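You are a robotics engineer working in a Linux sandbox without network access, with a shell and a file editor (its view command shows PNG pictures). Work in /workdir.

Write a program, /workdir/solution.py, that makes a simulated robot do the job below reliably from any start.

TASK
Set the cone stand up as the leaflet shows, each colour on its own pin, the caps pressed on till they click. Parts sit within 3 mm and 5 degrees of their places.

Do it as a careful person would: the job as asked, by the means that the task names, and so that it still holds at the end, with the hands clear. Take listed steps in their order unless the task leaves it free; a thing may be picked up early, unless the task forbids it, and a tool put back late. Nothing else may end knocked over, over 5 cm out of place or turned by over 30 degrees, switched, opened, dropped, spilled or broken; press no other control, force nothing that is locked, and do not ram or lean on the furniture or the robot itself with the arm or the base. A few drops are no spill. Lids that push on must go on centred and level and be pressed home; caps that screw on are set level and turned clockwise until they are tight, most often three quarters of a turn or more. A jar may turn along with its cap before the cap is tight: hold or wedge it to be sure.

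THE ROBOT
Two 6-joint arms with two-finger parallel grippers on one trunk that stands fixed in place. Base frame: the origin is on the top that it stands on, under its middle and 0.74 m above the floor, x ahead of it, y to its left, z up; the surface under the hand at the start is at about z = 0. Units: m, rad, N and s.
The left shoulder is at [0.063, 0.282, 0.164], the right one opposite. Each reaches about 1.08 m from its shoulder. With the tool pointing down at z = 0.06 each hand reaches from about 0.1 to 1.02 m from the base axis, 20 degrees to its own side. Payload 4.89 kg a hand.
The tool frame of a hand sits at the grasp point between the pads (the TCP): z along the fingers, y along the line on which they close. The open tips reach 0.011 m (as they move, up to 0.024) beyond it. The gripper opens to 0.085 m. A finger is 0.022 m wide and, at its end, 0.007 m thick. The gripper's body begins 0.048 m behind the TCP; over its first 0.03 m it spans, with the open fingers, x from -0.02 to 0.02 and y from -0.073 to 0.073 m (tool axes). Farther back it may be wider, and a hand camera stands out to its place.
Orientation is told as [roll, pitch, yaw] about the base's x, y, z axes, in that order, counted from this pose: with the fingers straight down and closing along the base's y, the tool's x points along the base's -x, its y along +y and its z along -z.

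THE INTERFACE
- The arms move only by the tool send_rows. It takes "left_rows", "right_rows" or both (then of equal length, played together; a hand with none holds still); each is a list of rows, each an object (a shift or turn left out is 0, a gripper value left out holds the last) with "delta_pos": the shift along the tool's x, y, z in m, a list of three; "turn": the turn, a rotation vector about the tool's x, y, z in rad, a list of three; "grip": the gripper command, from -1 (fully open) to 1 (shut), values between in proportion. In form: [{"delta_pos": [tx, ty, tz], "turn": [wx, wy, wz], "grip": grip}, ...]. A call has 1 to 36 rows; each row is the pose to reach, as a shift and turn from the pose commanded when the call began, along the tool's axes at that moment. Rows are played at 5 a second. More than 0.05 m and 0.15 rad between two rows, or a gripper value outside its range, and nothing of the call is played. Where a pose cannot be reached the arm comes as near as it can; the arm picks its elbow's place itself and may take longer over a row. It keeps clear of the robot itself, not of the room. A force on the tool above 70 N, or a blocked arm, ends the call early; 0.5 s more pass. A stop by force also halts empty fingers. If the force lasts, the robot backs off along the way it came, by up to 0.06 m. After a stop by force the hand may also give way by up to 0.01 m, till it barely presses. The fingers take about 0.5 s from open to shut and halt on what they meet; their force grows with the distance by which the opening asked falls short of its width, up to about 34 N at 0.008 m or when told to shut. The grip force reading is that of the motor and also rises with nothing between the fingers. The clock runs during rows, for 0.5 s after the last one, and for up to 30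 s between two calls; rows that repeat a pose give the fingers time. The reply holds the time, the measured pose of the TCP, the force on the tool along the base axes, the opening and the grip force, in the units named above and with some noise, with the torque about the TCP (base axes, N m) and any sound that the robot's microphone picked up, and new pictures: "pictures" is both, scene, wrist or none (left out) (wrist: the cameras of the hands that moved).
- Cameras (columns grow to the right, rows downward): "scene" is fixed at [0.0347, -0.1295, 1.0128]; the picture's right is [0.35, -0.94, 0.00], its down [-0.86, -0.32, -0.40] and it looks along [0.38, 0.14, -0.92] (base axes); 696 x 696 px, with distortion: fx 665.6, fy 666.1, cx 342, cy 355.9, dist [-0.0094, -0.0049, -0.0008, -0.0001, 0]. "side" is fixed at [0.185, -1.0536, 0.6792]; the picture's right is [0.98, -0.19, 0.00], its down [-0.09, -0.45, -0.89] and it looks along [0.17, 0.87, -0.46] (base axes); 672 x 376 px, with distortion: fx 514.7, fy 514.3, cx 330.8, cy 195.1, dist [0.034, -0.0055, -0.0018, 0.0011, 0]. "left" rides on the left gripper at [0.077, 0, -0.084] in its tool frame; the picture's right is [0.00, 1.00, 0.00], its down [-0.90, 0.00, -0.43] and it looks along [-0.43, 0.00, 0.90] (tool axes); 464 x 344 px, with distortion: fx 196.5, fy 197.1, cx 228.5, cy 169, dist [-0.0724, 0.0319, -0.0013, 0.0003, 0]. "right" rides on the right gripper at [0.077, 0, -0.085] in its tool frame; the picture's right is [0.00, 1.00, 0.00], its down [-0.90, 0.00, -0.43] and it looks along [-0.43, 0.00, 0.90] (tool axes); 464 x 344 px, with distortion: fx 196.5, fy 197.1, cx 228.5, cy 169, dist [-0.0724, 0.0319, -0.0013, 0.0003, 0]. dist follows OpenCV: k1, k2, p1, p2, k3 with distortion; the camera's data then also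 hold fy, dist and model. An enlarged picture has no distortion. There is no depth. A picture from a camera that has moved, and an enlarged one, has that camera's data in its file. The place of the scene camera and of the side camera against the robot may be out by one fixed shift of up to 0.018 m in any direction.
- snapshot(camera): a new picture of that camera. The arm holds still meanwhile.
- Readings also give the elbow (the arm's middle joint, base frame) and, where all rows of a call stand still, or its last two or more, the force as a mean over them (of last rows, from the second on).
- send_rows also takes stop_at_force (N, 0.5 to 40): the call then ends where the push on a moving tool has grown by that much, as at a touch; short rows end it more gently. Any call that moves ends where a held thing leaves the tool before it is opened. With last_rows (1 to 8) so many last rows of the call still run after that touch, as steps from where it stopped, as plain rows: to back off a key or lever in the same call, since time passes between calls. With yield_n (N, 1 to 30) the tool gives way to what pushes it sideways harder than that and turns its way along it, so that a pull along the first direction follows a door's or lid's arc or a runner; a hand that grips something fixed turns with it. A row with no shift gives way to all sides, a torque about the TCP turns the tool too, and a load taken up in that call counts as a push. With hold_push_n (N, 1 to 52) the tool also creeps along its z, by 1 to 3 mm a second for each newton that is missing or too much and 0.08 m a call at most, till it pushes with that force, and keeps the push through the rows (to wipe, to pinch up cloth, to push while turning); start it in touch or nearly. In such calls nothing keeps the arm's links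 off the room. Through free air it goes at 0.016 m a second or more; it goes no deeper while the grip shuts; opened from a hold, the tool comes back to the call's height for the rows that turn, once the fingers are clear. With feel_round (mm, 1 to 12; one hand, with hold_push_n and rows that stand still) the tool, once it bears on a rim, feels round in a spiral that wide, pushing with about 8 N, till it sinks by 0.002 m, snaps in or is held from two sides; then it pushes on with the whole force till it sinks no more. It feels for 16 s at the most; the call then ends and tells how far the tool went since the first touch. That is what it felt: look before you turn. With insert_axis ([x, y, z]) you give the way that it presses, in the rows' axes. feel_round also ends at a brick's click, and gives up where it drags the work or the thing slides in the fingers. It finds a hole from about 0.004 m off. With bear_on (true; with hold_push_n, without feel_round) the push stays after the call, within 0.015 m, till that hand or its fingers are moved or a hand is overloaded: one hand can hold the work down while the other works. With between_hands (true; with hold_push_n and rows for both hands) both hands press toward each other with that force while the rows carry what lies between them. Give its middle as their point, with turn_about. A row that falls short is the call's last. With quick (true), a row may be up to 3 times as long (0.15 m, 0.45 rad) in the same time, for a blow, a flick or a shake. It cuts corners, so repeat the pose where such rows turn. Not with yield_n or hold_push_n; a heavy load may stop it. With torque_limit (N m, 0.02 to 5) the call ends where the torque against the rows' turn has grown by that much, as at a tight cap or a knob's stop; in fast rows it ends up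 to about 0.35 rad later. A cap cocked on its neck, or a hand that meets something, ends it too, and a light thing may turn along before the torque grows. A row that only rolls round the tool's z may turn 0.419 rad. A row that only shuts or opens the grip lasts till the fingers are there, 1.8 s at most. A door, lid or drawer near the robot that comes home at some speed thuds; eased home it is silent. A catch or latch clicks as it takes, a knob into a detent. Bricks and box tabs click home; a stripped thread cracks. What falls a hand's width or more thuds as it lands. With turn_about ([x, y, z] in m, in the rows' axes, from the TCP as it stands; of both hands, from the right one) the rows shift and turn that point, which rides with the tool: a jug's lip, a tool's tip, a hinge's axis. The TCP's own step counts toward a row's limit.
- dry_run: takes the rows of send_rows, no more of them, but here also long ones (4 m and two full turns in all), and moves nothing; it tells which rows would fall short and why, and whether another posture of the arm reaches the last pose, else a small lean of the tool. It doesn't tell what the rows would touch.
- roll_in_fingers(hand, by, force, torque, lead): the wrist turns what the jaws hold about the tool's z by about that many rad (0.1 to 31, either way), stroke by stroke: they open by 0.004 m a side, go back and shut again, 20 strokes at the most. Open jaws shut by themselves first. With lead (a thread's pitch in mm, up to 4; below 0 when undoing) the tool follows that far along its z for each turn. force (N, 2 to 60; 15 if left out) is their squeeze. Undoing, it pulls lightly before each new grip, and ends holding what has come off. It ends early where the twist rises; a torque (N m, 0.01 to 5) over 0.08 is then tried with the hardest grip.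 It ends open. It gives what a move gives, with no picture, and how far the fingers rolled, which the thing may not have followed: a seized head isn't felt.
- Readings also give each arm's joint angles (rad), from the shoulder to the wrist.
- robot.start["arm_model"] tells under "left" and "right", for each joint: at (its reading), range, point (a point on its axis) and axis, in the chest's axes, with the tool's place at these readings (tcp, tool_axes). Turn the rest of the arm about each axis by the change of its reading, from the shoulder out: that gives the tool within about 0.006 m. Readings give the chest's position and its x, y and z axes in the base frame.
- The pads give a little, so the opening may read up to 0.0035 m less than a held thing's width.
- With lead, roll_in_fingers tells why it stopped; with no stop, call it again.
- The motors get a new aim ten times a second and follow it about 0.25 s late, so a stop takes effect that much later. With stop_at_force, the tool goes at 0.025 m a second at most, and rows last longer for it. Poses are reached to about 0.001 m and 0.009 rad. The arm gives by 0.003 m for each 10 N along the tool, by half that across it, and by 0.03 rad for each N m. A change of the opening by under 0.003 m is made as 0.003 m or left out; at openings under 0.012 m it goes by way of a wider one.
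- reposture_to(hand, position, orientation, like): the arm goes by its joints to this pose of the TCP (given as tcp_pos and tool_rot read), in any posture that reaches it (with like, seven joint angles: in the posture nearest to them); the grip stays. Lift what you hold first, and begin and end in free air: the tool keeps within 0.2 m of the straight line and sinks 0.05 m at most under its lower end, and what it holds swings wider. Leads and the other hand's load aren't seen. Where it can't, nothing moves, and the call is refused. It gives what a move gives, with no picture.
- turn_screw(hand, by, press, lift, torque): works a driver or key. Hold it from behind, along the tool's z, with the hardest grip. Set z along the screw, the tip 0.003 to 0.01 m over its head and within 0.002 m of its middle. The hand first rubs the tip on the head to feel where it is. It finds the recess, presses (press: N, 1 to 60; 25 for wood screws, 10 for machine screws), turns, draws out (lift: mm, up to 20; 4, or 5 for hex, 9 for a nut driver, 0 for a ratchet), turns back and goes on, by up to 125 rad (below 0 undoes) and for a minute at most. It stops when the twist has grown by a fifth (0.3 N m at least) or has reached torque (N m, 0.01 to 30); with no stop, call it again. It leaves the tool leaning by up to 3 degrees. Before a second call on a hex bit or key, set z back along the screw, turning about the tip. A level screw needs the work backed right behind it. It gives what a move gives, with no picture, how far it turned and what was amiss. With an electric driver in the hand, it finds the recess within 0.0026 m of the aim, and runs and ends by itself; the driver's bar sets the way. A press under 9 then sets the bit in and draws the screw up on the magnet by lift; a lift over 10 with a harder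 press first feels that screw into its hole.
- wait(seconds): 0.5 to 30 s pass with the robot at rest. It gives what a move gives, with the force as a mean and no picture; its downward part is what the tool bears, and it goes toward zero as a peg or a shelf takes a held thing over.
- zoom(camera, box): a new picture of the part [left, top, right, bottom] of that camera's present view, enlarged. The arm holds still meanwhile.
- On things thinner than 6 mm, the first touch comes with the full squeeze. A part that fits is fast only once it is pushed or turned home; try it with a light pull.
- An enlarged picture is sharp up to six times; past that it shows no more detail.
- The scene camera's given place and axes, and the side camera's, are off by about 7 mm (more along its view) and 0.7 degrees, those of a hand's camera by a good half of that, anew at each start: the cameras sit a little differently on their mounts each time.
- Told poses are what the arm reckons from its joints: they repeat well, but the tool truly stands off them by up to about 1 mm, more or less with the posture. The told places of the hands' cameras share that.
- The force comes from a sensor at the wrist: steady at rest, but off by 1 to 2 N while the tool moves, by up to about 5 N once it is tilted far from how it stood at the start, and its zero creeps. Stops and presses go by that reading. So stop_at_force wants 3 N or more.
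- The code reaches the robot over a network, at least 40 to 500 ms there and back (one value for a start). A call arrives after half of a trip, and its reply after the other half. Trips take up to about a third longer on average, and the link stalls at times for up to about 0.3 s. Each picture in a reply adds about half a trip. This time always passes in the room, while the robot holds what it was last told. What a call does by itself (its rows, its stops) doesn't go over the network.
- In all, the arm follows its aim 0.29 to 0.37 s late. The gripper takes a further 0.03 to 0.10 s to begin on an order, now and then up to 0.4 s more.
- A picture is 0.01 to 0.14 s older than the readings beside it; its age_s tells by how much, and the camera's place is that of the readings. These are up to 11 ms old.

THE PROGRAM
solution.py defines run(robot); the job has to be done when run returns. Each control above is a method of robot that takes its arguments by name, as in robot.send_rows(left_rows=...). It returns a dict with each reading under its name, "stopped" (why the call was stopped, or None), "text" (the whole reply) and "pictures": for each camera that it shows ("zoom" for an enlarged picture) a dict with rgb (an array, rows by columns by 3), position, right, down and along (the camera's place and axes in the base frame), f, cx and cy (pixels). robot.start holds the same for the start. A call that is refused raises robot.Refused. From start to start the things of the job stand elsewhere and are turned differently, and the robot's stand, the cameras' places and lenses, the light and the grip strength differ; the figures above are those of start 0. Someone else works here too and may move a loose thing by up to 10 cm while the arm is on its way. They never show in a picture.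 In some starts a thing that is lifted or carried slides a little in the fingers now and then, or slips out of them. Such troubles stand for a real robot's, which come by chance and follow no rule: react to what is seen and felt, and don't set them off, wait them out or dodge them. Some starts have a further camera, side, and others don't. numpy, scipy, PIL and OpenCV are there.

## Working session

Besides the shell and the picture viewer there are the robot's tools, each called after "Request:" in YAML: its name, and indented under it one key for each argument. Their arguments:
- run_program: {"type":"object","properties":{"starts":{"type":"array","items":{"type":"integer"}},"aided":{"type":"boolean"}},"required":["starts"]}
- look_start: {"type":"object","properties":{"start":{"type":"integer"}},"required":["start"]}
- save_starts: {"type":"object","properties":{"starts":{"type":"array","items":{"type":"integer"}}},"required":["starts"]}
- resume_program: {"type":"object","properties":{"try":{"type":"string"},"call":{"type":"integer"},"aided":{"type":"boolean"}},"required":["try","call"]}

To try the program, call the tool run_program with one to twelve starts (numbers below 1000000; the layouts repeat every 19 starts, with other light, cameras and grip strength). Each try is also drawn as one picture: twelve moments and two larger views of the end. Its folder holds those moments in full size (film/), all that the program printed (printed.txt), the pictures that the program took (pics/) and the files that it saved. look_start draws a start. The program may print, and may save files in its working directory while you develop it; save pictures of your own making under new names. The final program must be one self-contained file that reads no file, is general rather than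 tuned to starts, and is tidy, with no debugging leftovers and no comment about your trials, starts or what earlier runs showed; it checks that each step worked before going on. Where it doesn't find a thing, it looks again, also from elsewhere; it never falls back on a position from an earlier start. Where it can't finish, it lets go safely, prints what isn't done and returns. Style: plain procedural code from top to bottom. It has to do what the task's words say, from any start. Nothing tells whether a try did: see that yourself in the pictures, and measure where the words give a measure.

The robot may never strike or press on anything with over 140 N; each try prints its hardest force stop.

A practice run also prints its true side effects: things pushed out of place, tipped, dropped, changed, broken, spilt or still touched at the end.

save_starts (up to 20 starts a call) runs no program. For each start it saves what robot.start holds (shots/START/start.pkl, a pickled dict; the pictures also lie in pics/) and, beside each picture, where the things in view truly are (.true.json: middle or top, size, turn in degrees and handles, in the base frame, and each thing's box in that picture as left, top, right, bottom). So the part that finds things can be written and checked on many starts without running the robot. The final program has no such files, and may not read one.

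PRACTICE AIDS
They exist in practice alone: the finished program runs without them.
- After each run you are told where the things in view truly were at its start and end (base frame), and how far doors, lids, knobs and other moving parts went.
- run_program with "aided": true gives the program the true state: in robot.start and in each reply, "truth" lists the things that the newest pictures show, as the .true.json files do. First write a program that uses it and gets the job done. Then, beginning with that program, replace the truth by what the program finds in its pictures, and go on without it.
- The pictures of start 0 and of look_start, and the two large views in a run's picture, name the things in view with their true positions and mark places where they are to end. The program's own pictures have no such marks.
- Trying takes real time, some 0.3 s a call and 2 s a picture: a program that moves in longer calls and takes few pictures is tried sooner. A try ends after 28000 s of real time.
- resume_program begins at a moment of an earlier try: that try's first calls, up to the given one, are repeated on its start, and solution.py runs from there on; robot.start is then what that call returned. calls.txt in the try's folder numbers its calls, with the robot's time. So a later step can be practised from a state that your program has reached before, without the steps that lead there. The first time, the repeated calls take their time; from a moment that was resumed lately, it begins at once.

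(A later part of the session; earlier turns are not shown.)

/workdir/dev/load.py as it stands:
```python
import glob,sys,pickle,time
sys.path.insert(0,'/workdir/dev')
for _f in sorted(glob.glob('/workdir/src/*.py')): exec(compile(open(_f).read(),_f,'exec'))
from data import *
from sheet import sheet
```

```bash
cd /workdir && cat src/70_handling.py src/80_run.py dev/wrapper.py dev/drop.py dev/build.py
```

```text
# ---------------------------------------------------------------- taking and fitting parts

def back_out(job, hand, part, top, reason):
    """Gives up a pick; the part is to be looked for anew."""
    glide(job, hand, pose((*tool(job, hand)[:2, 3], top), tool(job, hand)[:3, :3]))
    if part["pose"] is not None:
        lose(part)
    raise Setback(reason)


def pick(job, part, seat):
    """Takes a part from where it lies."""
    for plan in pick_plans(job, part, seat)[:8]:
        set_opening(job, plan["hand"], plan["width"] + 0.02)
        if go_to(job, plan["hand"], plan["run"]):
            break
    else:
        raise Setback(f"no hand can get at the {name_of(part)}")
    hand, width, top = plan["hand"], plan["width"], plan["run"][0, 2, 3]
    if refresh(job, [photograph(job, hand)]):
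        raise Setback("something has been moved")
    part["pose"] = part["pose"] @ plan["turn"]
    grasp = inverse(part["pose"]) @ plan["run"][-1]
    for height, reach in ((0.045, 0.006), (0.0, 0.003)):
        if not measure(job, part, [portrait(job, hand, part, 0.02)], ON_TABLE, reach, 12):
            back_out(job, hand, part, top, f"the {name_of(part)} is not where it was")
        target = shifted(part["pose"] @ grasp, height * UP)
        settle(job, hand, pose((*target[:2, 3], tool(job, hand)[2, 3]), target[:3, :3]), tolerance=0.001)
        if feel_down(job, hand, tool(job, hand)[2, 3] - target[2, 3], 0.005, 6):
            back_out(job, hand, part, top, f"the fingers met something on their way to the {name_of(part)}")
    set_opening(job, hand, 0)
    if abs(opening_of(job, hand) - width) > 0.006:
        set_opening(job, hand, width + 0.02)
        back_out(job, hand, part, top, f"the fingers missed the {name_of(part)}")
    part.update(hand=hand, width=opening_of(job, hand), grip=inverse(tool(job, hand)) @ part["pose"],
                direct=plan["direct"], bound_for=seat)
    rise(job, hand, top - tool(job, hand)[2, 3])


def align(job, part, goal, height):
    """Holds a part at a height over its goal."""
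    settle(job, part["hand"], goal @ pose(height * UP) @ inverse(part["grip"]), part["grip"][:3, 3], 0.0002)


def height_over(part, goal):
    return place(inverse(goal), part["pose"][:3, 3])[2]


def lower(job, part, goal, height, step, force):
    """Lowers a held part to a height over its goal; tells whether it met that force on the way."""
    return feel_down(job, part["hand"], height_over(part, goal) - height, step, force)


def let_go(job, part, room):
    hand = part["hand"]
    set_opening(job, hand, part["width"] + room)
    part["hand"] = None


def withdraw(job, hand, height):
    """Takes the open hand off a part: upward, or backward where the hand lies flat or has the part above it."""
    if height and tool(job, hand)[2, 2] < -0.3:
        rise(job, hand, height)
    else:
        glide(job, hand, tool(job, hand) @ pose((0, 0, -0.05)))


def set_down(job, part):
    """Puts a held part on a free spot of the table, the way that it is best taken up again."""
    def outlook(option):
        plans = pick_plans(job, dict(part, pose=option[1], hand=None), part["bound_for"])
        return option[0] + (plans[0]["cost"] if plans else 50)

    hand = part["hand"]
    for _, goal, run in sorted(table_options(job, part, hand, part["grip"], part["width"])[:20], key=outlook)[:6]:
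        if go_to(job, hand, run):
            break
    else:
        raise Setback(f"there is no place to set the {name_of(part)} down")
    measure_load(job, part)
    align(job, part, shifted(goal, 0.02 * UP), 0)
    feel_down(job, hand, 0.028, 0.0008, 4)
    let_go(job, part, 0.016)
    part["pose"] = goal
    rise(job, hand, 0.08)


def check_base(job, hand, close_ups=()):
    """Measures the base with a hand's camera; if it has been moved, it is looked for."""
    base = job["base"]
    freedom = np.diag([0.003, 0.003, 0.001, 0.002, 0.002, 0.02])
    if not measure(job, base, [portrait(job, hand, base), *close_ups], freedom, tries=12):
        relocate_base(job)
        raise Setback("the base was not where it had been")


def measure_seat(job, part, seat):
    """Measures the pin, socket or mast that a held part hangs over, and gives the part's place on it."""
    hand, here = part["hand"], tool(job, part["hand"])
    mouth = place(seat_pose(job, seat), TRAVELS[part["kind"]] * UP)
    pictures = []
    if part["kind"] in ("mast", "guide"):
        for side in (-0.03, 0.03):
            glide(job, hand, here @ pose((0, side, 0)))
            pictures.append(photograph(job, hand, mouth, 0.025))
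        glide(job, hand, here)
    else:
        pictures.append(photograph(job, hand, mouth, 0.03))
    if part["kind"] != "guide":
        check_base(job, hand, pictures)
        return seat_pose(job, seat)
    mast = next(other for other in job["parts"] if other["kind"] == "mast")
    if not measure(job, mast, pictures, np.diag([0.002, 0.002, 0.001, 0.005, 0.005, 0.02]), tries=12, enough=0.88):
        relocate_base(job)
        lose(mast)
        raise Setback("the mast is not where it was")
    top = place(mast["pose"], (0, 0, 0.25))
    return flat_pose(*top[:2], heading(mast["pose"][:3, 0]), top[2] - TRAVELS["guide"])


def thread(job, part, goal):
    """Feeds a held part onto its pin or into its socket, trying beside the aim where it meets the rim."""
    hand, mouth = part["hand"], TRAVELS[part["kind"]]
    inside = mouth - (0.018 if part["kind"] == "mast" else 0.003)
    sideways = unit(tool(job, hand)[:3, 1] * (1, 1, 0))
    for along, across in ((0, 0), (0, 0), (1, 0), (-1, 0), (0, 0.8), (0, -0.8), (2, 0), (-2, 0)):
        aim = shifted(goal, (along * np.cross(sideways, UP) + across * sideways) / 1000)
        for height, step in ((mouth + 0.004, 0.0015), (inside - 0.003, 0.0007)):
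            measure_load(job, part)
            align(job, part, aim, height_over(part, goal))
            if lower(job, part, goal, height, step, 5):
                break
        if height_over(part, goal) < inside:
            return
        if part["kind"] == "mast":
            eye_height = place(inverse(goal), eye_of(job, hand))[2]
            stretch_sight(job, part, (eye_height - mouth) / (eye_height - height_over(part, goal)))
        rise(job, hand, max(0.004, mouth + 0.008 - height_over(part, goal)))
    rise(job, hand, HOVER)
    raise Setback(f"the {name_of(part)} does not go in")


def clicked(job):
    return any("snap" in sound or "click" in sound for sound in job["sounds"])


def review(job, hand, part):
    """Looks at where a part that was let go has come to rest."""
    if not measure(job, part, [portrait(job, hand, part)], np.diag([0.001, 0.001, 0.003, 0.015, 0.015, 0.03]), tries=12):
        lose(part)


def insert(job, part, seat):
    """Brings a held part over its seat, lowers it home and lets go."""
    hand, kind = part["hand"], part["kind"]
    for _, symmetry, run in seat_options(job, part, hand, part["grip"], part["width"], seat)[:4]:
        if go_to(job, hand, run):
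            break
    else:
        part["direct"] = False
        raise Setback(f"the {name_of(part)} cannot be brought to its place in this grip")
    before = part["grip"]
    measure_load(job, part)
    if gap(before, part["grip"])[0] > 0.006 or gap(before, part["grip"])[1] > 0.08:
        raise Setback(f"the {name_of(part)} has slid in the fingers")
    if kind == "mast":
        check_base(job, hand)
    align(job, part, seat_pose(job, seat) @ symmetry, TRAVELS[kind] + HOVER)
    goal = measure_seat(job, part, seat) @ symmetry
    thread(job, part, goal)
    job["sounds"].clear()
    if not lower(job, part, goal, 0.006, 0.003, 8):
        lower(job, part, goal, -0.009, 0.0008, 30 if kind == "cap" else 5)
    part["pressed"] = clicked(job)
    let_go(job, part, 0.012)
    part["pose"] = seat_pose(job, seat)
    withdraw(job, hand, 0 if kind == "mast" else TRAVELS[kind] + HOVER)
    review(job, hand, part)
    check_base(job, hand)


def press(job, part, seat):
    """Pushes a cap that sits on its pin home with the tips of shut fingers."""
    top = place(seat_pose(job, seat), (0, 0, 2 * MIDDLES["cap"][2] + finger_tip(0)))
    runs = np.array([column(pose(top + 0.006 * UP, tool_rotation(yaw)), 0.045) for yaw in TWELVE_WAYS])
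    ways = [(cost, hand, run) for hand in HANDS if not load_of(job, hand)
            for cost, run in zip(prospects(job, hand, runs, hand_spheres(0), [part]), runs)]
    for cost, hand, run in sorted(ways, key=lambda way: way[0])[:4]:
        set_opening(job, hand, 0)
        if cost < BLOCKED and go_to(job, hand, run):
            break
    else:
        raise Setback("no hand can get at the cap to press it")
    review(job, hand, part)
    if part["pose"] is not None:
        settle(job, hand, pose((*middle_of(part)[:2], top[2] + 0.015), run[0, :3, :3]))
        part["pressed"] = feel_down(job, hand, 0.032, 0.0008, 38)
        rise(job, hand, 0.06)
        review(job, hand, part)


def offset_from(job, part, seat):
    """A part's pose in a seat's frame, in the turn of the part that comes closest."""
    offsets = inverse(seat_pose(job, seat)) @ part["pose"] @ np.array(symmetries(part["kind"]))
    return max(offsets, key=np.trace)


def sits_at(job, part, seat, across, height, tilt):
    """Whether a part is at a seat, to within distances across and along its axis, and an angle."""
    offset = offset_from(job, part, seat)
    angle = gap(offset, pose())[1] if part["kind"] in ("mast", "guide") else angle_between(offset[:3, 2], UP)
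    return np.linalg.norm(offset[:2, 3]) < across and abs(offset[2, 3]) < height and angle < tilt


def is_home(job, part, seat):
    """Whether a part sits at its seat as closely as the job asks; a cap has to be pressed on too."""
    if part["kind"] == "cap":
        return part["pressed"] and sits_at(job, part, seat, 0.003, 0.0025, 0.15)
    return sits_at(job, part, seat, 0.0028, 0.0028, 0.08)


def advance(job, seat):
    """Takes one step toward filling a seat, chosen from what is known by now."""
    loose = [part for part in job["parts"][2:] if not part["seat"]]
    fitting = [part for part in loose if (part["kind"], part["colour"]) == (seat["kind"], seat["colour"])]
    found = [part for part in fitting if part["pose"] is not None]
    missing = [part for part in loose if part["pose"] is None and not part["sought"]]
    if missing or not found:
        part = (missing or fitting)[0]
        return relocate(job, part, [seat_pose(job, seat)] * (part["kind"] == seat["kind"]))
    part = min(found, key=lambda part: (not part["hand"], not sits_at(job, part, seat, 0.02, 0.15, 0.5),
                                        part["pose"][2, 2] > 0.9))
    held = next((other for other in loose if other["hand"]), None)
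    if part is not held and is_home(job, part, seat):
        part.update(pose=seat_pose(job, seat) @ offset_from(job, part, seat), seat=seat)
    elif part is held and part["direct"]:
        measure_load(job, part)
        insert(job, part, seat)
    elif held:
        measure_load(job, held)
        set_down(job, held)
    elif part["kind"] == "cap" and sits_at(job, part, seat, 0.003, 0.009, 0.2):
        press(job, part, seat)
    else:
        pick(job, part, seat)


# ---------------------------------------------------------------- the job

MOST_STEPS = 30


def leaflet_steps():
    """The seats to be filled, in the leaflet's order."""
    seats = [("holder", "black", pin) for pin in PINS]
    seats += [("cone", colour, pin) for colour, pin in zip(CONE_ORDER, PINS)]
    seats += [("cap", "orange", pin) for pin in PINS]
    seats += [("mast", "pale", SOCKET), ("guide", "pale", SOCKET)]
    return [{"kind": kind, "colour": colour, "spot": np.array(spot) / 1000, "steps": 0}
            for kind, colour, spot in seats]


def new_job(robot, seats):
    parts = [new_part("base", "pale"), new_part("leaflet", "pale")]
    parts += [new_part(seat["kind"], seat["colour"]) for seat in sorted(seats, key=lambda seat: seat["kind"] != "cone")]
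    return {"robot": robot, "state": robot.start, "parts": parts, "base": parts[0],
            "lenses": robot.start["pictures"], "camera_fix": {hand: pose() for hand in HANDS},
            "wood": {hand: USUAL_WOOD for hand in HANDS}, "random": np.random.default_rng(0), "sounds": [],
            "feet": {hand: np.array(robot.start["arm_model"][hand]["point"][0]) for hand in HANDS},
            "trail": {hand: [] for hand in HANDS}, "walls": np.array([0.9, 0.8]), "clutter": cKDTree([-9 * UP])}


def stand_clear(job):
    """Sets down what is still held and takes both hands away."""
    for hand in HANDS:
        try:
            if load_of(job, hand):
                set_down(job, load_of(job, hand))
            park(job, hand)
        except Setback as setback:
            print(setback)


def open_seats(job, seats):
    return [seat for seat in seats if not any(part["seat"] is seat for part in job["parts"])]


def assemble(job, seats):
    """Fills the seats in their order; a step that goes wrong is followed by one that makes up for it."""
    while open_seats(job, seats):
        seat = open_seats(job, seats)[0]
        if seat["steps"] >= MOST_STEPS:
            raise Setback(f"the {name_of(seat)} could not be fitted")
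        try:
            advance(job, seat)
        except Setback as setback:
            print(f"{setback}; trying again")
        seat["steps"] += 1


def run(robot):
    seats = leaflet_steps()
    job = new_job(robot, seats)
    try:
        survey(job)
        assemble(job, seats)
    except Setback as setback:
        print(f"Stopping: {setback}")
    stand_clear(job)
    undone = [name_of(seat) for seat in open_seats(job, seats)]
    print("Not done: " + ", ".join(undone) if undone else "The cone stand is set up.")


# ================================================================ DEV ONLY
import pickle as _pickle, time as _time, traceback as _tb, sys as _sys
np.set_printoptions(precision=1, suppress=True, linewidth=200)
_LOG = open("dev.log", "w"); _SHOTS = []; _JOB = {}; _T0 = _time.time()
def _log(*a):
    j = _JOB.get("job"); print(f"[{_JOB.get('n',0)}|{j['state']['clock'] if j else 0:.0f}]", *a, file=_LOG, flush=True)
def _d(a, b, part=None):
    p = MIDDLES[part["kind"]] * 0 if part else np.zeros(3)
    return f"{(place(b,p)-place(a,p))*1e3}mm {turn_vector(b[:3,:3]@a[:3,:3].T)*1e3}mrad"
def _draw(job, part, pic, at, text):
    im = np.ascontiguousarray(pic["rgb"].clip(0, 255).astype(np.uint8))
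    for u in visible_edges(job, pic, part, at)[1]: cv2.circle(im, (int(u[0] * 8), int(u[1] * 8)), 6, (0, 255, 0), -1, cv2.LINE_AA, 3)
    cv2.putText(im, f"{len(_SHOTS)} {text}", (4, 16), 0, 0.5, (255, 0, 255), 1, cv2.LINE_AA)
    _SHOTS.append(cv2.imencode(".jpg", im[:, :, ::-1], [1, 88])[1])
def _slim(job):
    j = {k: v for k, v in job.items() if k not in ("robot", "lenses", "state")}
    j["state"] = {k: v for k, v in job["state"].items() if k != "pictures"}
    j["lenses"] = {h: {k: (v if k != "rgb" else v[:, :, :0]) for k, v in job["lenses"][h].items()} for h in HANDS}
    return j
def _pack(pics):
    return [{k: (v.astype(np.uint8) if k == "rgb" else v) for k, v in p.items() if k not in ("smooth", "colours", "robot", "free")} for p in pics]
_CASES = []
def _case(name, job, part, pics, *a):
    import zlib
    _CASES.append((name, len(_SHOTS), zlib.compress(_pickle.dumps((_slim(job), part, _pack(pics), a)), 1)))
class _Robot:
    def __init__(s, r): s._r = r; s.start = r.start; s.Refused = r.Refused
    def __getattr__(s, name):
        def call(**kw):
            _JOB["n"] = _JOB.get("n", 0) + 1
            r = getattr(s._r, name)(**kw)
            if name == "dry_run":
                if "fall short" in r["text"]: _log("DRY", r["text"][:150].replace("\n", " | "))
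            else:
                h = "left" if "left_rows" in kw else "right"
                if r.get("heard") or (r.get("stopped") and "as much as was asked" not in r["stopped"]):
                    _log("  reply", str(r.get("stopped"))[:90], r.get("heard"), r.get(h + "_force"), r.get(h + "_tcp_pos"), r.get(h + "_gripper_width"))
            if r.get("truth"): _JOB["truth"] = r["truth"]
            return r
        return call
def _wrap(name, before=None, after=None):
    if name not in globals(): return
    f = globals()[name]
    def g(*a, **k):
        m = before(*a, **k) if before else None
        try: r = f(*a, **k)
        except Setback as e:
            if not getattr(e, "seen", 0): _log("SETBACK in", name, e); e.seen = 1
            raise
        if after: after(m, r, *a, **k)
        return r
    globals()[name] = g
_fit0 = fit
def fit(job, part, pictures, start, *a, **k):
    r = _fit0(job, part, pictures, start, *a, **k); _JOB["fit"] = r; _JOB["fits"] = _JOB.get("fits", 0) + 1; return r
def _h0(job, part, pics, start, *a, **k):
    if _JOB.get("quiet"): return
    _JOB["fits"] = 0; _case("hunt", job, part, pics, start, *a)
def _h1(m, r, job, part, pics, start, *a, **k):
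    if _JOB.get("quiet"): return
    ax = tool(job, part["hand"])[:3, :3] if part["hand"] else np.eye(3)
    rel = (inverse(job['base']['pose']) @ r[0])
    _log(f"  m#{len(_SHOTS)}", part["kind"] + "*" * bool(part["hand"]), f"{r[1]:.2f}/{_JOB['fits']}", ax.T @ (r[0][:3, 3] - start[:3, 3]) * 1e3, (ax.T @ turn_vector(r[0][:3, :3] @ start[:3, :3].T) * 1e3).round().astype(int),
         f"B{rel[:3, 3] * 1e3}" if not part["hand"] and rel[2, 3] > 0.012 and abs(rel[0, 3]) < 0.13 and abs(rel[1, 3]) < 0.07 else "")
    for p in pics: _draw(job, part, p, r[0], f"{name_of(part)} {r[1]:.2f}")
_wrap("hunt", _h0, _h1)
def _quiet(name):
    f = globals()[name]
    def g(*a, **k):
        _JOB["quiet"] = _JOB.get("quiet", 0) + 1
        try: return f(*a, **k)
        finally: _JOB["quiet"] -= 1
    globals()[name] = g
_quiet("search"); _quiet("calibrate")
def _s1(m, r, job, part, pics, *a, **k):
    if r is None or len(pics) < 8: _log(f"  search #{len(_SHOTS)}", name_of(part), None if r is None else f"{middle_of(part, r) * 1e3} up {r[2,2]:.2f}")
    if len(pics) < 8:
        for p in pics: _draw(job, part, p, r if r is not None else pose((0, 0, -9)), "search " + name_of(part))
_wrap("search", lambda job, part, pics, *a, **k: _case("search", job, part, pics, a, k) if len(pics) < 8 else None, _s1)
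_wrap("calibrate", None, lambda m, r, job, pics: _log("calib", len(pics), f"sup {_JOB['fit'][1]:.2f}", *[_d(pose(), job["camera_fix"][h]) for h in HANDS], job["base"]["pose"][:3, 3] * 1e3))
_wrap("advance", lambda job, seat: seat["steps"] or _log("FILL", seat["kind"], seat["colour"], seat["spot"] * 1e3, f"real {_time.time() - _T0:.0f}s"))
_wrap("pick_plans", None, lambda m, r, job, part, *a: any(part is p for p in job["parts"]) and _log("  plans", middle_of(part) * 1e3, [f"{p['cost']:.2f} {p['hand']} {np.degrees(angle_between(p['run'][0][:3, 2], -UP)):.0f} {p['direct']}" for p in r[:1]]))
_wrap("go_to", None, lambda m, r, job, hand, tools: r or _log("  NO WAY", hand, tools[0][:3, 3] * 1e3))
_wrap("travel", None, lambda m, r, job, hand, goal, *a: r or _log("  no route", hand, goal[:3, 3] * 1e3))
def _f1(m, r, job, hand, depth, step, force, *a):
    p = load_of(job, hand)
    if p and depth > 0: _log(f"  down {depth*1e3:.1f} stop={r} F={job['state'][hand + '_force']} B{(inverse(job['base']['pose']) @ p['pose'])[:3, 3] * 1e3}")
_wrap("feel_down", None, _f1)
for _n in ("pick", "insert", "set_down", "measure_load", "relocate", "survey", "glide", "play"): _wrap(_n)
_wrap("new_job", None, lambda m, r, *a: _JOB.update(job=r))
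_wrap("stretch_sight", lambda job, part, f: abs(f - 1) > 0.003 and _log(f"  stretch {(f - 1) * 190:.1f}mm"))
_wrap("press", lambda job, part, seat: _log("  PRESS"))
_wrap("lose", lambda part: _log("  LOSE", name_of(part), middle_of(part) * 1e3))
_wrap("set_down", lambda job, part: _log("  SET DOWN", name_of(part)))
#EXTRA
_run0 = run
def run(robot):
    try: _run0(_Robot(robot))
    except Exception:
        _log(_tb.format_exc()); print(_tb.format_exc()[-600:])
    finally:
        _log("END", f"real {_time.time() - _T0:.0f}s")
        _pickle.dump({"shots": _SHOTS, "cases": _CASES, "job": _slim(_JOB["job"])}, open("log.pkl", "wb"))
# practice only: lets go of every part once on its way, to exercise the recovery
_DROP = {"left": None, "done": [], "rng": None}
_play2, _pick2 = play, pick
def pick(job, part, seat):
    if _DROP["rng"] is None:
        _DROP["rng"] = np.random.default_rng(int(job["lenses"]["left"]["f"] * 1e4))
    if not any(seat is s for s in _DROP["done"]) and _DROP["rng"].random() < 0.7:
        _DROP["left"] = int(_DROP["rng"].integers(3, 24))
    _DROP["done"].append(seat)
    _pick2(job, part, seat)
def play(job, hand, tools, **options):
    part = load_of(job, hand)
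    if part and not options and _DROP["left"] is not None:
        if _DROP["left"] < len(tools):
            n = _DROP["left"]; _DROP["left"] = None
            if n > 20: _play2(job, hand, tools[:n - 10]); tools = tools[n - 10:]; n = 10
            rows = rows_to(job, hand, list(tools[:n + 2]))
            rows[hand + "_rows"][n]["grip"] = 1 - 2 * (part["width"] + 0.006) / FULLY_OPEN
            send(job, **rows); _log("DROPPED", name_of(part), middle_of(part) * 1e3)
            send(job, **{hand + "_rows": [{}] * 5})
            lose(part); raise Setback("test drop")
        _DROP["left"] -= len(tools)
    if options and part: _DROP["left"] = None
    return _play2(job, hand, tools, **options)
import glob,sys
text=''.join(open(f).read() for f in sorted(glob.glob('/workdir/src/*.py')))
if 'final' not in sys.argv: text+=open('/workdir/dev/wrapper.py').read()
for a in sys.argv[1:]:
    if a.startswith('only='): text=text.replace('#EXTRA',f'_open1 = open_seats\ndef open_seats(job, seats):\n    return [s for s in _open1(job, seats) if s["kind"] in {a[5:].split(",")!r}]\n#EXTRA')
    if a.endswith('.py'): text=text.replace('#EXTRA',open(a).read()+'\n#EXTRA')
compile(text,'solution.py','exec')
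open('/workdir/solution.py','w').write(text); print(len(text.splitlines()),'lines')
```

```bash
cd /workdir && ls runs/ | tail -20; cat dev/cases.py dev/d1.py dev/show.py; grep -n "SETBACK\|DROPPED\|LOSE\|search" runs/013_start47/dev.log | cut -c1-170 | head -50
```

```text
008_start35
008_start36
009_start4
010_start4
011_start25
011_start4
012_start38
012_start39
012_start40
012_start41
012_start42
012_start43
012_start44
012_start45
013_start46
013_start47
013_start48
013_start49
013_start50
013_start51
exec(open('/workdir/dev/load.py').read())
import zlib
np.set_printoptions(precision=1,suppress=True,linewidth=170)
_L={}
def runlog(run):
    if run not in _L: _L[run]=pickle.load(open(sorted(glob.glob(f'/workdir/runs/{run}*'))[0]+'/log.pkl','rb'))
    return _L[run]
def unpack(blob):
    job,part,pics,a=pickle.loads(zlib.decompress(blob))
    for p in job['parts']: p['model']=MODELS[p['kind']]
    job.setdefault('random',np.random.default_rng(0))
    for p in pics:
        p['rgb']=p['rgb'].astype(np.float32); p['smooth']=cv2.GaussianBlur(22*np.sqrt(p['rgb']+10),(0,0),0.8)
    return job,part,pics,a
def case(run,n):
    return unpack([c for c in runlog(run)['cases'] if c[1]==n][-1][2])
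def draw(job,part,pic,at,text='',scale=1):
    im=np.ascontiguousarray(cv2.resize(pic['rgb'].clip(0,255).astype(np.uint8),None,fx=scale,fy=scale,interpolation=cv2.INTER_CUBIC))
    if at is not None:
        for u in visible_edges(job,pic,part,at)[1]: cv2.circle(im,(int(((u[0]+.5)*scale-.5)*8),int(((u[1]+.5)*scale-.5)*8)),6,(0,255,0),-1,cv2.LINE_AA,3)
    cv2.putText(im,text,(4,16),0,0.5,(255,0,255),1,cv2.LINE_AA); return im
def diff(a,b,axes=np.eye(3)): return f"{axes.T@(b[:3,3]-a[:3,3])*1e3}mm {axes.T@turn_vector(b[:3,:3]@a[:3,:3].T)*1e3}mrad"
exec(open('/workdir/dev/cases.py').read())
np.set_printoptions(precision=3,suppress=True,linewidth=170)
job=runlog(sys.argv[1])['job']
part=[p for p in job['parts'] if p['kind']==sys.argv[2] and not p['seat']][0]
print(middle_of(part), part['pose'][:3,2], job['walls'])
names=['range','table','walls','post','self','clutter']+[name_of(p) for p in known(job,[part])]
for hand in HANDS:
  for *grip,pen in GRIPS[part['kind']]:
    for at,sym in grasps(job,part,*grip):
        run=column(at,0.1); j=joints_for(job,hand,run); c,r=arm_spheres(job,hand,j,hand_spheres(grip[-1]/1000+0.02))
        g=room_gaps(job,j,c,r,[part],True).min(axis=0)
        print(hand,grip[0],f'{np.degrees(angle_between(at[:3,2],-UP)):.0f}',{names[i]:round(g[i],3) for i in np.flatnonzero(g<0.004)})
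        break
import sys,glob,pickle,cv2,numpy as np
sys.path.insert(0,'/workdir/dev'); from sheet import sheet
d=sorted(glob.glob(f'/workdir/runs/{sys.argv[1]}*'))[0]
L=pickle.load(open(d+'/log.pkl','rb'))
idx=[i for a in sys.argv[2].split(',') for i in (range(int(a.split('-')[0]),int(a.split('-')[1])+1) if '-' in a else [int(a)])]
n=len(idx); cols=min(n,3) if n<=6 else 4
sheet([cv2.imdecode(L['shots'][i],1)[:,:,::-1] for i in idx],cols,'/workdir/view/a.png',(464,348) if n<=6 else (360,270))
10:[80|129] DROPPED holder [344.5 419.6 266.3]
11:[81|131]   LOSE holder [344.2 420.  266.1]
12:[81|131] SETBACK in travel test drop
13:[91|149]   search #3 holder [454.4 478.6  20.4] up 1.00
14:[98|164]   search #5 holder [455.  479.1  20.2] up 1.00
50:[210|346] DROPPED holder [367.  291.5 225.9]
51:[211|348]   LOSE holder [367.  291.4 225.7]
52:[211|348] SETBACK in travel test drop
53:[220|366]   search #31 holder [353.1 281.4  20.1] up 1.00
54:[229|387]   search #33 holder [352.9 281.6  20.7] up 1.00
75:[297|498] DROPPED red cone [318.2  29.8 250.7]
76:[298|499]   LOSE red cone [318.2  29.7 250.7]
77:[298|499] SETBACK in travel test drop
78:[307|511]   search #49 red cone [238.4  50.4  25.2] up -0.10
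79:[314|527]   search #51 red cone [244.2  46.3  35.4] up -0.34
86:[349|602]   search #60 base [364.8  70.3  29.1] up 1.00
87:[349|602] SETBACK in insert the base was not where it had been
91:[371|632]   search #66 base [364.6  70.1  29. ] up 1.00
92:[371|632] SETBACK in insert the base was not where it had been
96:[393|660]   search #72 base [364.7  70.3  28.8] up 1.00
97:[393|660] SETBACK in insert the base was not where it had been
101:[415|690]   search #78 base [364.8  70.2  28.8] up 1.00
102:[415|690] SETBACK in insert the base was not where it had been
106:[437|717]   search #84 base [364.4  69.9  28.9] up 1.00
107:[437|717] SETBACK in insert the base was not where it had been
111:[459|746]   search #90 base [364.7  69.9  28.8] up 1.00
112:[459|746] SETBACK in insert the base was not where it had been
116:[481|776]   search #96 base [364.8  70.1  28.7] up 1.00
117:[481|776] SETBACK in insert the base was not where it had been
121:[503|803]   search #102 base [364.6  70.   28.7] up 1.00
122:[503|803] SETBACK in insert the base was not where it had been
126:[521|828]   search #108 base [364.7  70.1  28.6] up 1.00
127:[521|828] SETBACK in insert the base was not where it had been
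144:[563|893]   LOSE teal cone [189. 164.  51.]
145:[563|893] SETBACK in pick the teal cone is not where it was
146:[570|899]   search #121 teal cone [136.7 215.5  51. ] up 1.00
147:[579|919]   search #123 teal cone [137.1 215.5  50.8] up 1.00
154:[604|967] DROPPED teal cone [348.5  70.5 221.4]
155:[605|969]   LOSE teal cone [348.4  70.5 221.4]
156:[605|969] SETBACK in glide test drop
157:[612|977]   search #130 teal cone [346.5  68.   72.7] up 1.00
158:[619|988]   search #132 teal cone [346.5  68.6  72.9] up 1.00
180:[686|1097] DROPPED cap [277.9  71.9 323.3]
181:[687|1099]   LOSE cap [277.7  71.8 323.2]
182:[687|1099] SETBACK in travel test drop
183:[696|1110]   search #148 cap [199.1 -16.1   6.8] up -1.00
184:[707|1127]   search #150 cap [198.3 -15.2   7.4] up -1.00
212:[804|1324] DROPPED cap [343.2  35.7 277.4]
213:[805|1326]   LOSE cap [343.2  35.5 277.4]
214:[805|1326] SETBACK in travel test drop
```

```bash
cd /workdir && python3 dev/build.py only=mast,guide
```

```text
1943 lines
```

```bash
cd /workdir && python3 dev/build.py && python3 dev/show.py 013_start47 56-58,61
```

```text
1940 lines
```

View /workdir/view/a.png

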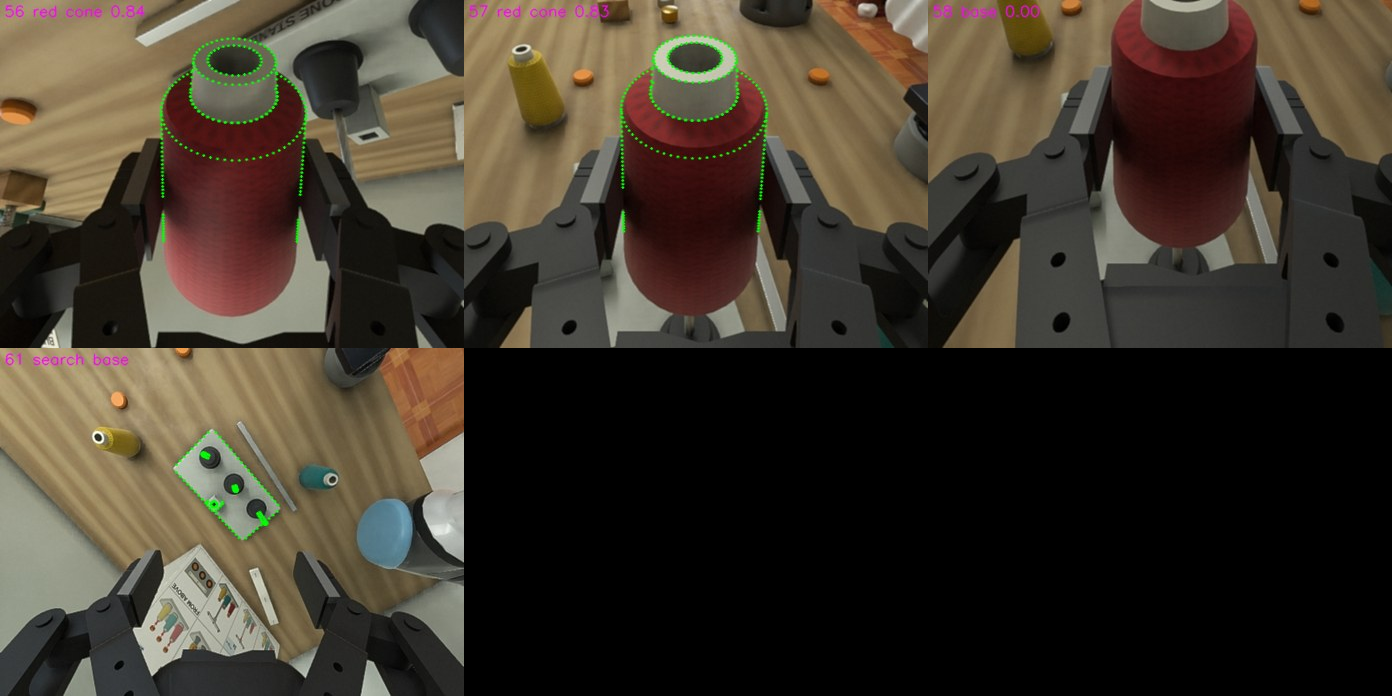

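Request:
run_program:
  starts: [52,53,54,55,56,57]

```text
start 52: the program ran to its end; ended at 840 s after 646 calls; force stops 0; side effects: none; picture: runs/014_start52/film.png
truly, at the start (base frame, m): stand base middle [0.565, -0.083, 0.073], turned 168.0 degrees; cone holder middle [0.286, 0.155, 0.021], turned 87.0 degrees; red thread cone middle [0.231, -0.248, 0.057], turned 51.0 degrees; cone holder middle [0.404, 0.265, 0.021], turned 154.0 degrees; teal thread cone middle [0.382, -0.177, 0.057], turned -93.0 degrees; cone holder middle [0.302, 0.012, 0.021], turned 15.0 degrees; yellow thread cone middle [0.405, -0.288, 0.057], turned -40.0 degrees; square mast middle [0.216, -0.027, 0.006], turned 55.0 degrees; thread guide middle [0.423, 0.111, 0.022], turned 56.0 degrees; cone cap middle [0.288, -0.073, 0.007], turned 2.0 degrees; cone cap middle [0.56, -0.278, 0.007], turned -162.0 degrees; cone cap middle [0.279, 0.08, 0.007], turned 135.0 degrees; leaflet middle [0.619, 0.303, 0.133], turned -91.0 degrees; press spindle middle [0.398, -0.55, 0.069], turned -90.0 degrees; press frame middle [0.408, -0.71, 0.073], turned -90.0 degrees; punch die middle [0.288, -0.505, 0.015], turned -90.0 degrees
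truly, at the end (base frame, m): stand base middle [0.565, -0.083, 0.073], turned 168.0 degrees; cone holder middle [0.488, -0.048, 0.039], turned -169.0 degrees; red thread cone middle [0.647, -0.081, 0.079], turned 136.0 degrees; cone holder middle [0.568, -0.065, 0.039], turned -94.0 degrees; teal thread cone middle [0.567, -0.065, 0.079], turned -4.0 degrees; cone holder middle [0.648, -0.082, 0.039], turned -9.0 degrees; yellow thread cone middle [0.487, -0.047, 0.079], turned -10.0 degrees; square mast middle [0.556, -0.126, 0.143], turned -13.0 degrees; thread guide middle [0.556, -0.126, 0.265], turned -13.0 degrees; cone cap middle [0.568, -0.065, 0.142], turned 3.0 degrees; cone cap middle [0.649, -0.082, 0.142], turned -115.0 degrees; cone cap middle [0.488, -0.048, 0.142], turned 122.0 degrees; leaflet middle [0.619, 0.303, 0.133], turned -91.0 degrees; press spindle middle [0.398, -0.55, 0.069], turned -90.0 degrees
The cone stand is set up.

start 53: the program ran to its end; ended at 942 s after 682 calls; force stops 0; side effects: none; picture: runs/014_start53/film.png
truly, at the start (base frame, m): stand base middle [0.409, 0.02, 0.073], turned -97.0 degrees; cone holder middle [0.363, 0.243, 0.021], turned -45.0 degrees; red thread cone middle [0.391, -0.292, 0.057], turned 103.0 degrees; cone holder middle [0.178, 0.261, 0.021], turned -165.0 degrees; teal thread cone middle [0.171, 0.048, 0.057], turned 143.0 degrees; cone holder middle [0.568, -0.021, 0.021], turned -172.0 degrees; yellow thread cone middle [0.434, -0.194, 0.057], turned 158.0 degrees; square mast middle [0.248, 0.095, 0.006], turned 56.0 degrees; thread guide middle [0.288, 0.368, 0.022], turned -164.0 degrees; cone cap middle [0.291, 0.066, 0.007], turned 156.0 degrees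; cone cap middle [0.335, -0.161, 0.007], turned -166.0 degrees; cone cap middle [0.571, -0.131, 0.007], turned -178.0 degrees; leaflet middle [0.615, 0.407, 0.133], turned -94.0 degrees; press spindle middle [0.398, -0.45, 0.069], turned -90.0 degrees
truly, at the end (base frame, m): stand base middle [0.409, 0.02, 0.073], turned -97.0 degrees; cone holder middle [0.402, 0.103, 0.039], turned 52.0 degrees; red thread cone middle [0.401, 0.103, 0.079], turned 113.0 degrees; cone holder middle [0.391, 0.022, 0.039], turned -116.0 degrees; teal thread cone middle [0.391, 0.021, 0.079], turned -124.0 degrees; cone holder middle [0.381, -0.06, 0.039], turned 152.0 degrees; yellow thread cone middle [0.381, -0.059, 0.079], turned 153.0 degrees; square mast middle [0.452, 0.015, 0.143], turned 173.0 degrees; thread guide middle [0.452, 0.014, 0.265], turned 83.0 degrees; cone cap middle [0.381, -0.059, 0.142], turned 74.0 degrees; cone cap middle [0.401, 0.104, 0.142], turned -147.0 degrees; cone cap middle [0.391, 0.022, 0.142], turned 171.0 degrees; press spindle middle [0.398, -0.45, 0.069], turned -90.0 degrees; leaflet middle [0.615, 0.407, 0.133], turned -94.0 degrees; punch die middle [0.288, -0.405, 0.015], turned -90.0 degrees; press frame middle [0.408, -0.61, 0.073], turned -90.0 degrees
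the red cone has slid in the fingers; trying again
the mast slipped out of the right hand; trying again
The cone stand is set up.

start 54: the program ran to its end; ended at 1048 s after 629 calls; force stops 0; side effects: none; picture: runs/014_start54/film.png
truly, at the start (base frame, m): stand base middle [0.396, 0.116, 0.073], turned 1.0 degrees; cone holder middle [0.22, 0.326, 0.021], turned 6.0 degrees; red thread cone middle [0.352, -0.153, 0.057], turned -170.0 degrees; cone holder middle [0.356, 0.269, 0.021], turned -27.0 degrees; teal thread cone middle [0.241, -0.041, 0.057], turned -92.0 degrees; cone holder middle [0.084, 0.096, 0.021], turned 115.0 degrees; yellow thread cone middle [0.207, -0.146, 0.057], turned 69.0 degrees; square mast middle [0.21, 0.134, 0.006], turned 67.0 degrees; thread guide middle [0.429, 0.319, 0.022], turned -94.0 degrees; cone cap middle [0.331, -0.236, 0.007], turned -178.0 degrees; cone cap middle [0.508, -0.051, 0.007], turned -68.0 degrees; cone cap middle [0.393, -0.054, 0.007], turned -109.0 degrees; leaflet middle [0.569, 0.438, 0.133], turned -93.0 degrees; press spindle middle [0.348, -0.4, 0.069], turned -90.0 degrees; punch die middle [0.238, -0.355, 0.015], turned -90.0 degrees
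truly, at the end (base frame, m): stand base middle [0.396, 0.116, 0.073], turned 1.0 degrees; cone holder middle [0.395, 0.098, 0.039], turned -101.0 degrees; red thread cone middle [0.313, 0.097, 0.079], turned -124.0 degrees; cone holder middle [0.477, 0.098, 0.039], turned 9.0 degrees; teal thread cone middle [0.394, 0.099, 0.079], turned -146.0 degrees; cone holder middle [0.313, 0.097, 0.039], turned -162.0 degrees; yellow thread cone middle [0.477, 0.099, 0.079], turned 117.0 degrees; square mast middle [0.395, 0.159, 0.143], turned -89.0 degrees; thread guide middle [0.395, 0.16, 0.265], turned 1.0 degrees; cone cap middle [0.478, 0.098, 0.142], turned 171.0 degrees; cone cap middle [0.396, 0.098, 0.142], turned 71.0 degrees; cone cap middle [0.314, 0.097, 0.142], turned -179.0 degrees; press spindle middle [0.348, -0.4, 0.069], turned -90.0 degrees; leaflet middle [0.569, 0.438, 0.133], turned -93.0 degrees
the holder is not where it was; trying again
The cone stand is set up.

start 55: the program ran to its end; ended at 1337 s after 1027 calls; force stops 0; side effects: none; picture: runs/014_start55/film.png
truly, at the start (base frame, m): stand base middle [0.359, -0.018, 0.073], turned -90.0 degrees; cone holder middle [0.369, 0.32, 0.021], turned 11.0 degrees; red thread cone middle [0.173, -0.044, 0.057], turned -14.0 degrees; cone holder middle [0.295, 0.157, 0.021], turned -88.0 degrees; teal thread cone middle [0.281, -0.404, 0.057], turned -76.0 degrees; cone holder middle [0.512, -0.109, 0.021], turned -99.0 degrees; yellow thread cone middle [0.535, -0.205, 0.057], turned 110.0 degrees; square mast middle [0.244, -0.03, 0.006], turned 56.0 degrees; thread guide middle [0.48, 0.219, 0.022], turned -73.0 degrees; cone cap middle [0.218, 0.159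, 0.007], turned -95.0 degrees; cone cap middle [0.188, -0.218, 0.007], turned -52.0 degrees; cone cap middle [0.334, -0.302, 0.007], turned -166.0 degrees; leaflet middle [0.635, 0.26, 0.133], turned -90.0 degrees; press spindle middle [0.398, -0.55, 0.069], turned -90.0 degrees
truly, at the end (base frame, m): stand base middle [0.359, -0.018, 0.073], turned -90.0 degrees; cone holder middle [0.341, -0.019, 0.039], turned 39.0 degrees; red thread cone middle [0.34, 0.064, 0.079], turned -14.0 degrees; cone holder middle [0.34, 0.064, 0.039], turned -120.0 degrees; teal thread cone middle [0.339, -0.019, 0.079], turned 95.0 degrees; cone holder middle [0.34, -0.1, 0.039], turned 91.0 degrees; yellow thread cone middle [0.34, -0.099, 0.079], turned 104.0 degrees; square mast middle [0.402, 0.05, 0.045], turned -90.0 degrees; thread guide middle [0.48, 0.219, 0.022], turned -73.0 degrees; cone cap middle [0.341, -0.018, 0.142], turned -46.0 degrees; cone cap middle [0.34, -0.1, 0.142], turned -15.0 degrees; cone cap middle [0.341, 0.064, 0.142], turned -153.0 degrees; press spindle middle [0.398, -0.55, 0.069], turned -90.0 degrees; leaflet middle [0.635, 0.26, 0.133], turned -90.0 degrees
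the cap is not where it was; trying again
the mast has slid in the fingers; trying again
the mast has slid in the fingers; trying again
the mast has slid in the fingers; trying again
the mast does not go in; trying again
the mast does not go in; trying again
the mast does not go in; trying again
no hand can get at the mast; trying again
no hand can get at the mast; trying again
no hand can get at the mast; trying again
no hand can get at the mast; trying again
no hand can get at the mast; trying again
no hand can get at the mast; trying again
no hand can get at the mast; trying again
no hand can get at the mast; trying again
no hand can get at the mast; trying again
no hand can get at the mast; trying again
no hand can get at the mast; trying again
no hand can get at the mast; trying again
no hand can get at the mast; trying again
no hand can get at the mast; trying again
no hand can get at the mast; trying again
no hand can get at the mast; trying again
no hand can get at the mast; trying again
no hand can get at the mast; trying again
no hand can get at the mast; trying again
no hand can get at the mast; trying again
no hand can get at the mast; trying again
Stopping: the mast could not be fitted
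Not done: mast, guide

start 56: the program ran to its end; ended at 912 s after 640 calls; force stops 0; side effects: none; picture: runs/014_start56/film.png
truly, at the start (base frame, m): stand base middle [0.357, 0.071, 0.073], turned -83.0 degrees; cone holder middle [0.235, 0.353, 0.021], turned -21.0 degrees; red thread cone middle [0.461, -0.216, 0.057], turned 43.0 degrees; cone holder middle [0.338, 0.372, 0.021], turned -104.0 degrees; teal thread cone middle [0.182, 0.187, 0.057], turned 106.0 degrees; cone holder middle [0.397, 0.29, 0.021], turned -72.0 degrees; yellow thread cone middle [0.496, -0.102, 0.057], turned -67.0 degrees; square mast middle [0.249, 0.103, 0.006], turned 59.0 degrees; thread guide middle [0.467, 0.357, 0.022], turned -84.0 degrees; cone cap middle [0.288, -0.114, 0.007], turned 139.0 degrees; cone cap middle [0.112, 0.079, 0.007], turned -83.0 degrees; cone cap middle [0.308, -0.331, 0.007], turned -97.0 degrees; leaflet middle [0.633, 0.344, 0.133], turned -90.0 degrees; press spindle middle [0.398, -0.45, 0.069], turned -90.0 degrees
truly, at the end (base frame, m): stand base middle [0.357, 0.071, 0.073], turned -83.0 degrees; cone holder middle [0.339, 0.069, 0.039], turned -1.0 degrees; red thread cone middle [0.328, 0.15, 0.079], turned 126.0 degrees; cone holder middle [0.349, -0.013, 0.039], turned 76.0 degrees; teal thread cone middle [0.338, 0.07, 0.079], turned 34.0 degrees; cone holder middle [0.329, 0.15, 0.039], turned 0.0 degrees; yellow thread cone middle [0.348, -0.012, 0.079], turned -92.0 degrees; square mast middle [0.275, 0.086, 0.006], turned 9.0 degrees; thread guide middle [0.467, 0.357, 0.022], turned -84.0 degrees; cone cap middle [0.349, -0.013, 0.142], turned 140.0 degrees; cone cap middle [0.329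, 0.15, 0.142], turned -143.0 degrees; cone cap middle [0.339, 0.068, 0.142], turned -83.0 degrees; press spindle middle [0.398, -0.45, 0.069], turned -90.0 degrees; leaflet middle [0.633, 0.344, 0.133], turned -90.0 degrees
the holder slipped out of the left hand; trying again
the teal cone slipped out of the right hand; trying again
the mast slipped out of the right hand; trying again
the mast slipped out of the right hand; trying again
no hand can get at the mast; trying again
no hand can get at the mast; trying again
no hand can get at the mast; trying again
no hand can get at the mast; trying again
no hand can get at the mast; trying again
no hand can get at the mast; trying again
no hand can get at the mast; trying again
no hand can get at the mast; trying again
no hand can get at the mast; trying again
no hand can get at the mast; trying again
no hand can get at the mast; trying again
no hand can get at the mast; trying again
no hand can get at the mast; trying again
no hand can get at the mast; trying again
no hand can get at the mast; trying again
no hand can get at the mast; trying again
no hand can get at the mast; trying again
no hand can get at the mast; trying again
no hand can get at the mast; trying again
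no hand can get at the mast; trying again
no hand can get at the mast; trying again
no hand can get at the mast; trying again
no hand can get at the mast; trying again
no hand can get at the mast; trying again
no hand can get at the mast; trying again
Stopping: the mast could not be fitted
Not done: mast, guide

start 57: the program ran to its end; ended at 775 s after 601 calls; force stops 0; side effects: none; picture: runs/014_start57/film.png
truly, at the start (base frame, m): stand base middle [0.353, 0.01, 0.073], turned -90.0 degrees; cone holder middle [0.092, 0.195, 0.021], turned -113.0 degrees; red thread cone middle [0.517, -0.029, 0.057], turned -141.0 degrees; cone holder middle [0.316, 0.291, 0.021], turned -27.0 degrees; teal thread cone middle [0.111, -0.031, 0.057], turned -62.0 degrees; cone holder middle [0.438, 0.181, 0.021], turned -85.0 degrees; yellow thread cone middle [0.266, -0.274, 0.057], turned 65.0 degrees; square mast middle [0.214, -0.033, 0.006], turned 68.0 degrees; thread guide middle [0.419, 0.393, 0.022], turned 66.0 degrees; cone cap middle [0.493, 0.046, 0.007], turned -91.0 degrees; cone cap middle [0.487, -0.18, 0.007], turned 73.0 degrees; cone cap middle [0.42, -0.164, 0.007], turned -101.0 degrees; leaflet middle [0.585, 0.31, 0.133], turned -90.0 degrees; press spindle middle [0.348, -0.5, 0.069], turned -90.0 degrees
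truly, at the end (base frame, m): stand base middle [0.353, 0.01, 0.073], turned -90.0 degrees; cone holder middle [0.334, -0.073, 0.039], turned -140.0 degrees; red thread cone middle [0.334, 0.09, 0.079], turned -112.0 degrees; cone holder middle [0.335, 0.091, 0.039], turned 19.0 degrees; teal thread cone middle [0.334, 0.008, 0.079], turned -127.0 degrees; cone holder middle [0.335, 0.01, 0.039], turned -160.0 degrees; yellow thread cone middle [0.335, -0.074, 0.079], turned 150.0 degrees; square mast middle [0.397, 0.009, 0.143], turned 180.0 degrees; thread guide middle [0.398, 0.009, 0.265], turned -90.0 degrees; cone cap middle [0.336, 0.092, 0.142], turned -94.0 degrees; cone cap middle [0.335, -0.072, 0.142], turned 52.0 degrees; cone cap middle [0.335, 0.01, 0.142], turned 56.0 degrees; leaflet middle [0.585, 0.31, 0.133], turned -90.0 degrees; press spindle middle [0.348, -0.5, 0.069], turned -90.0 degrees
The cone stand is set up.
```

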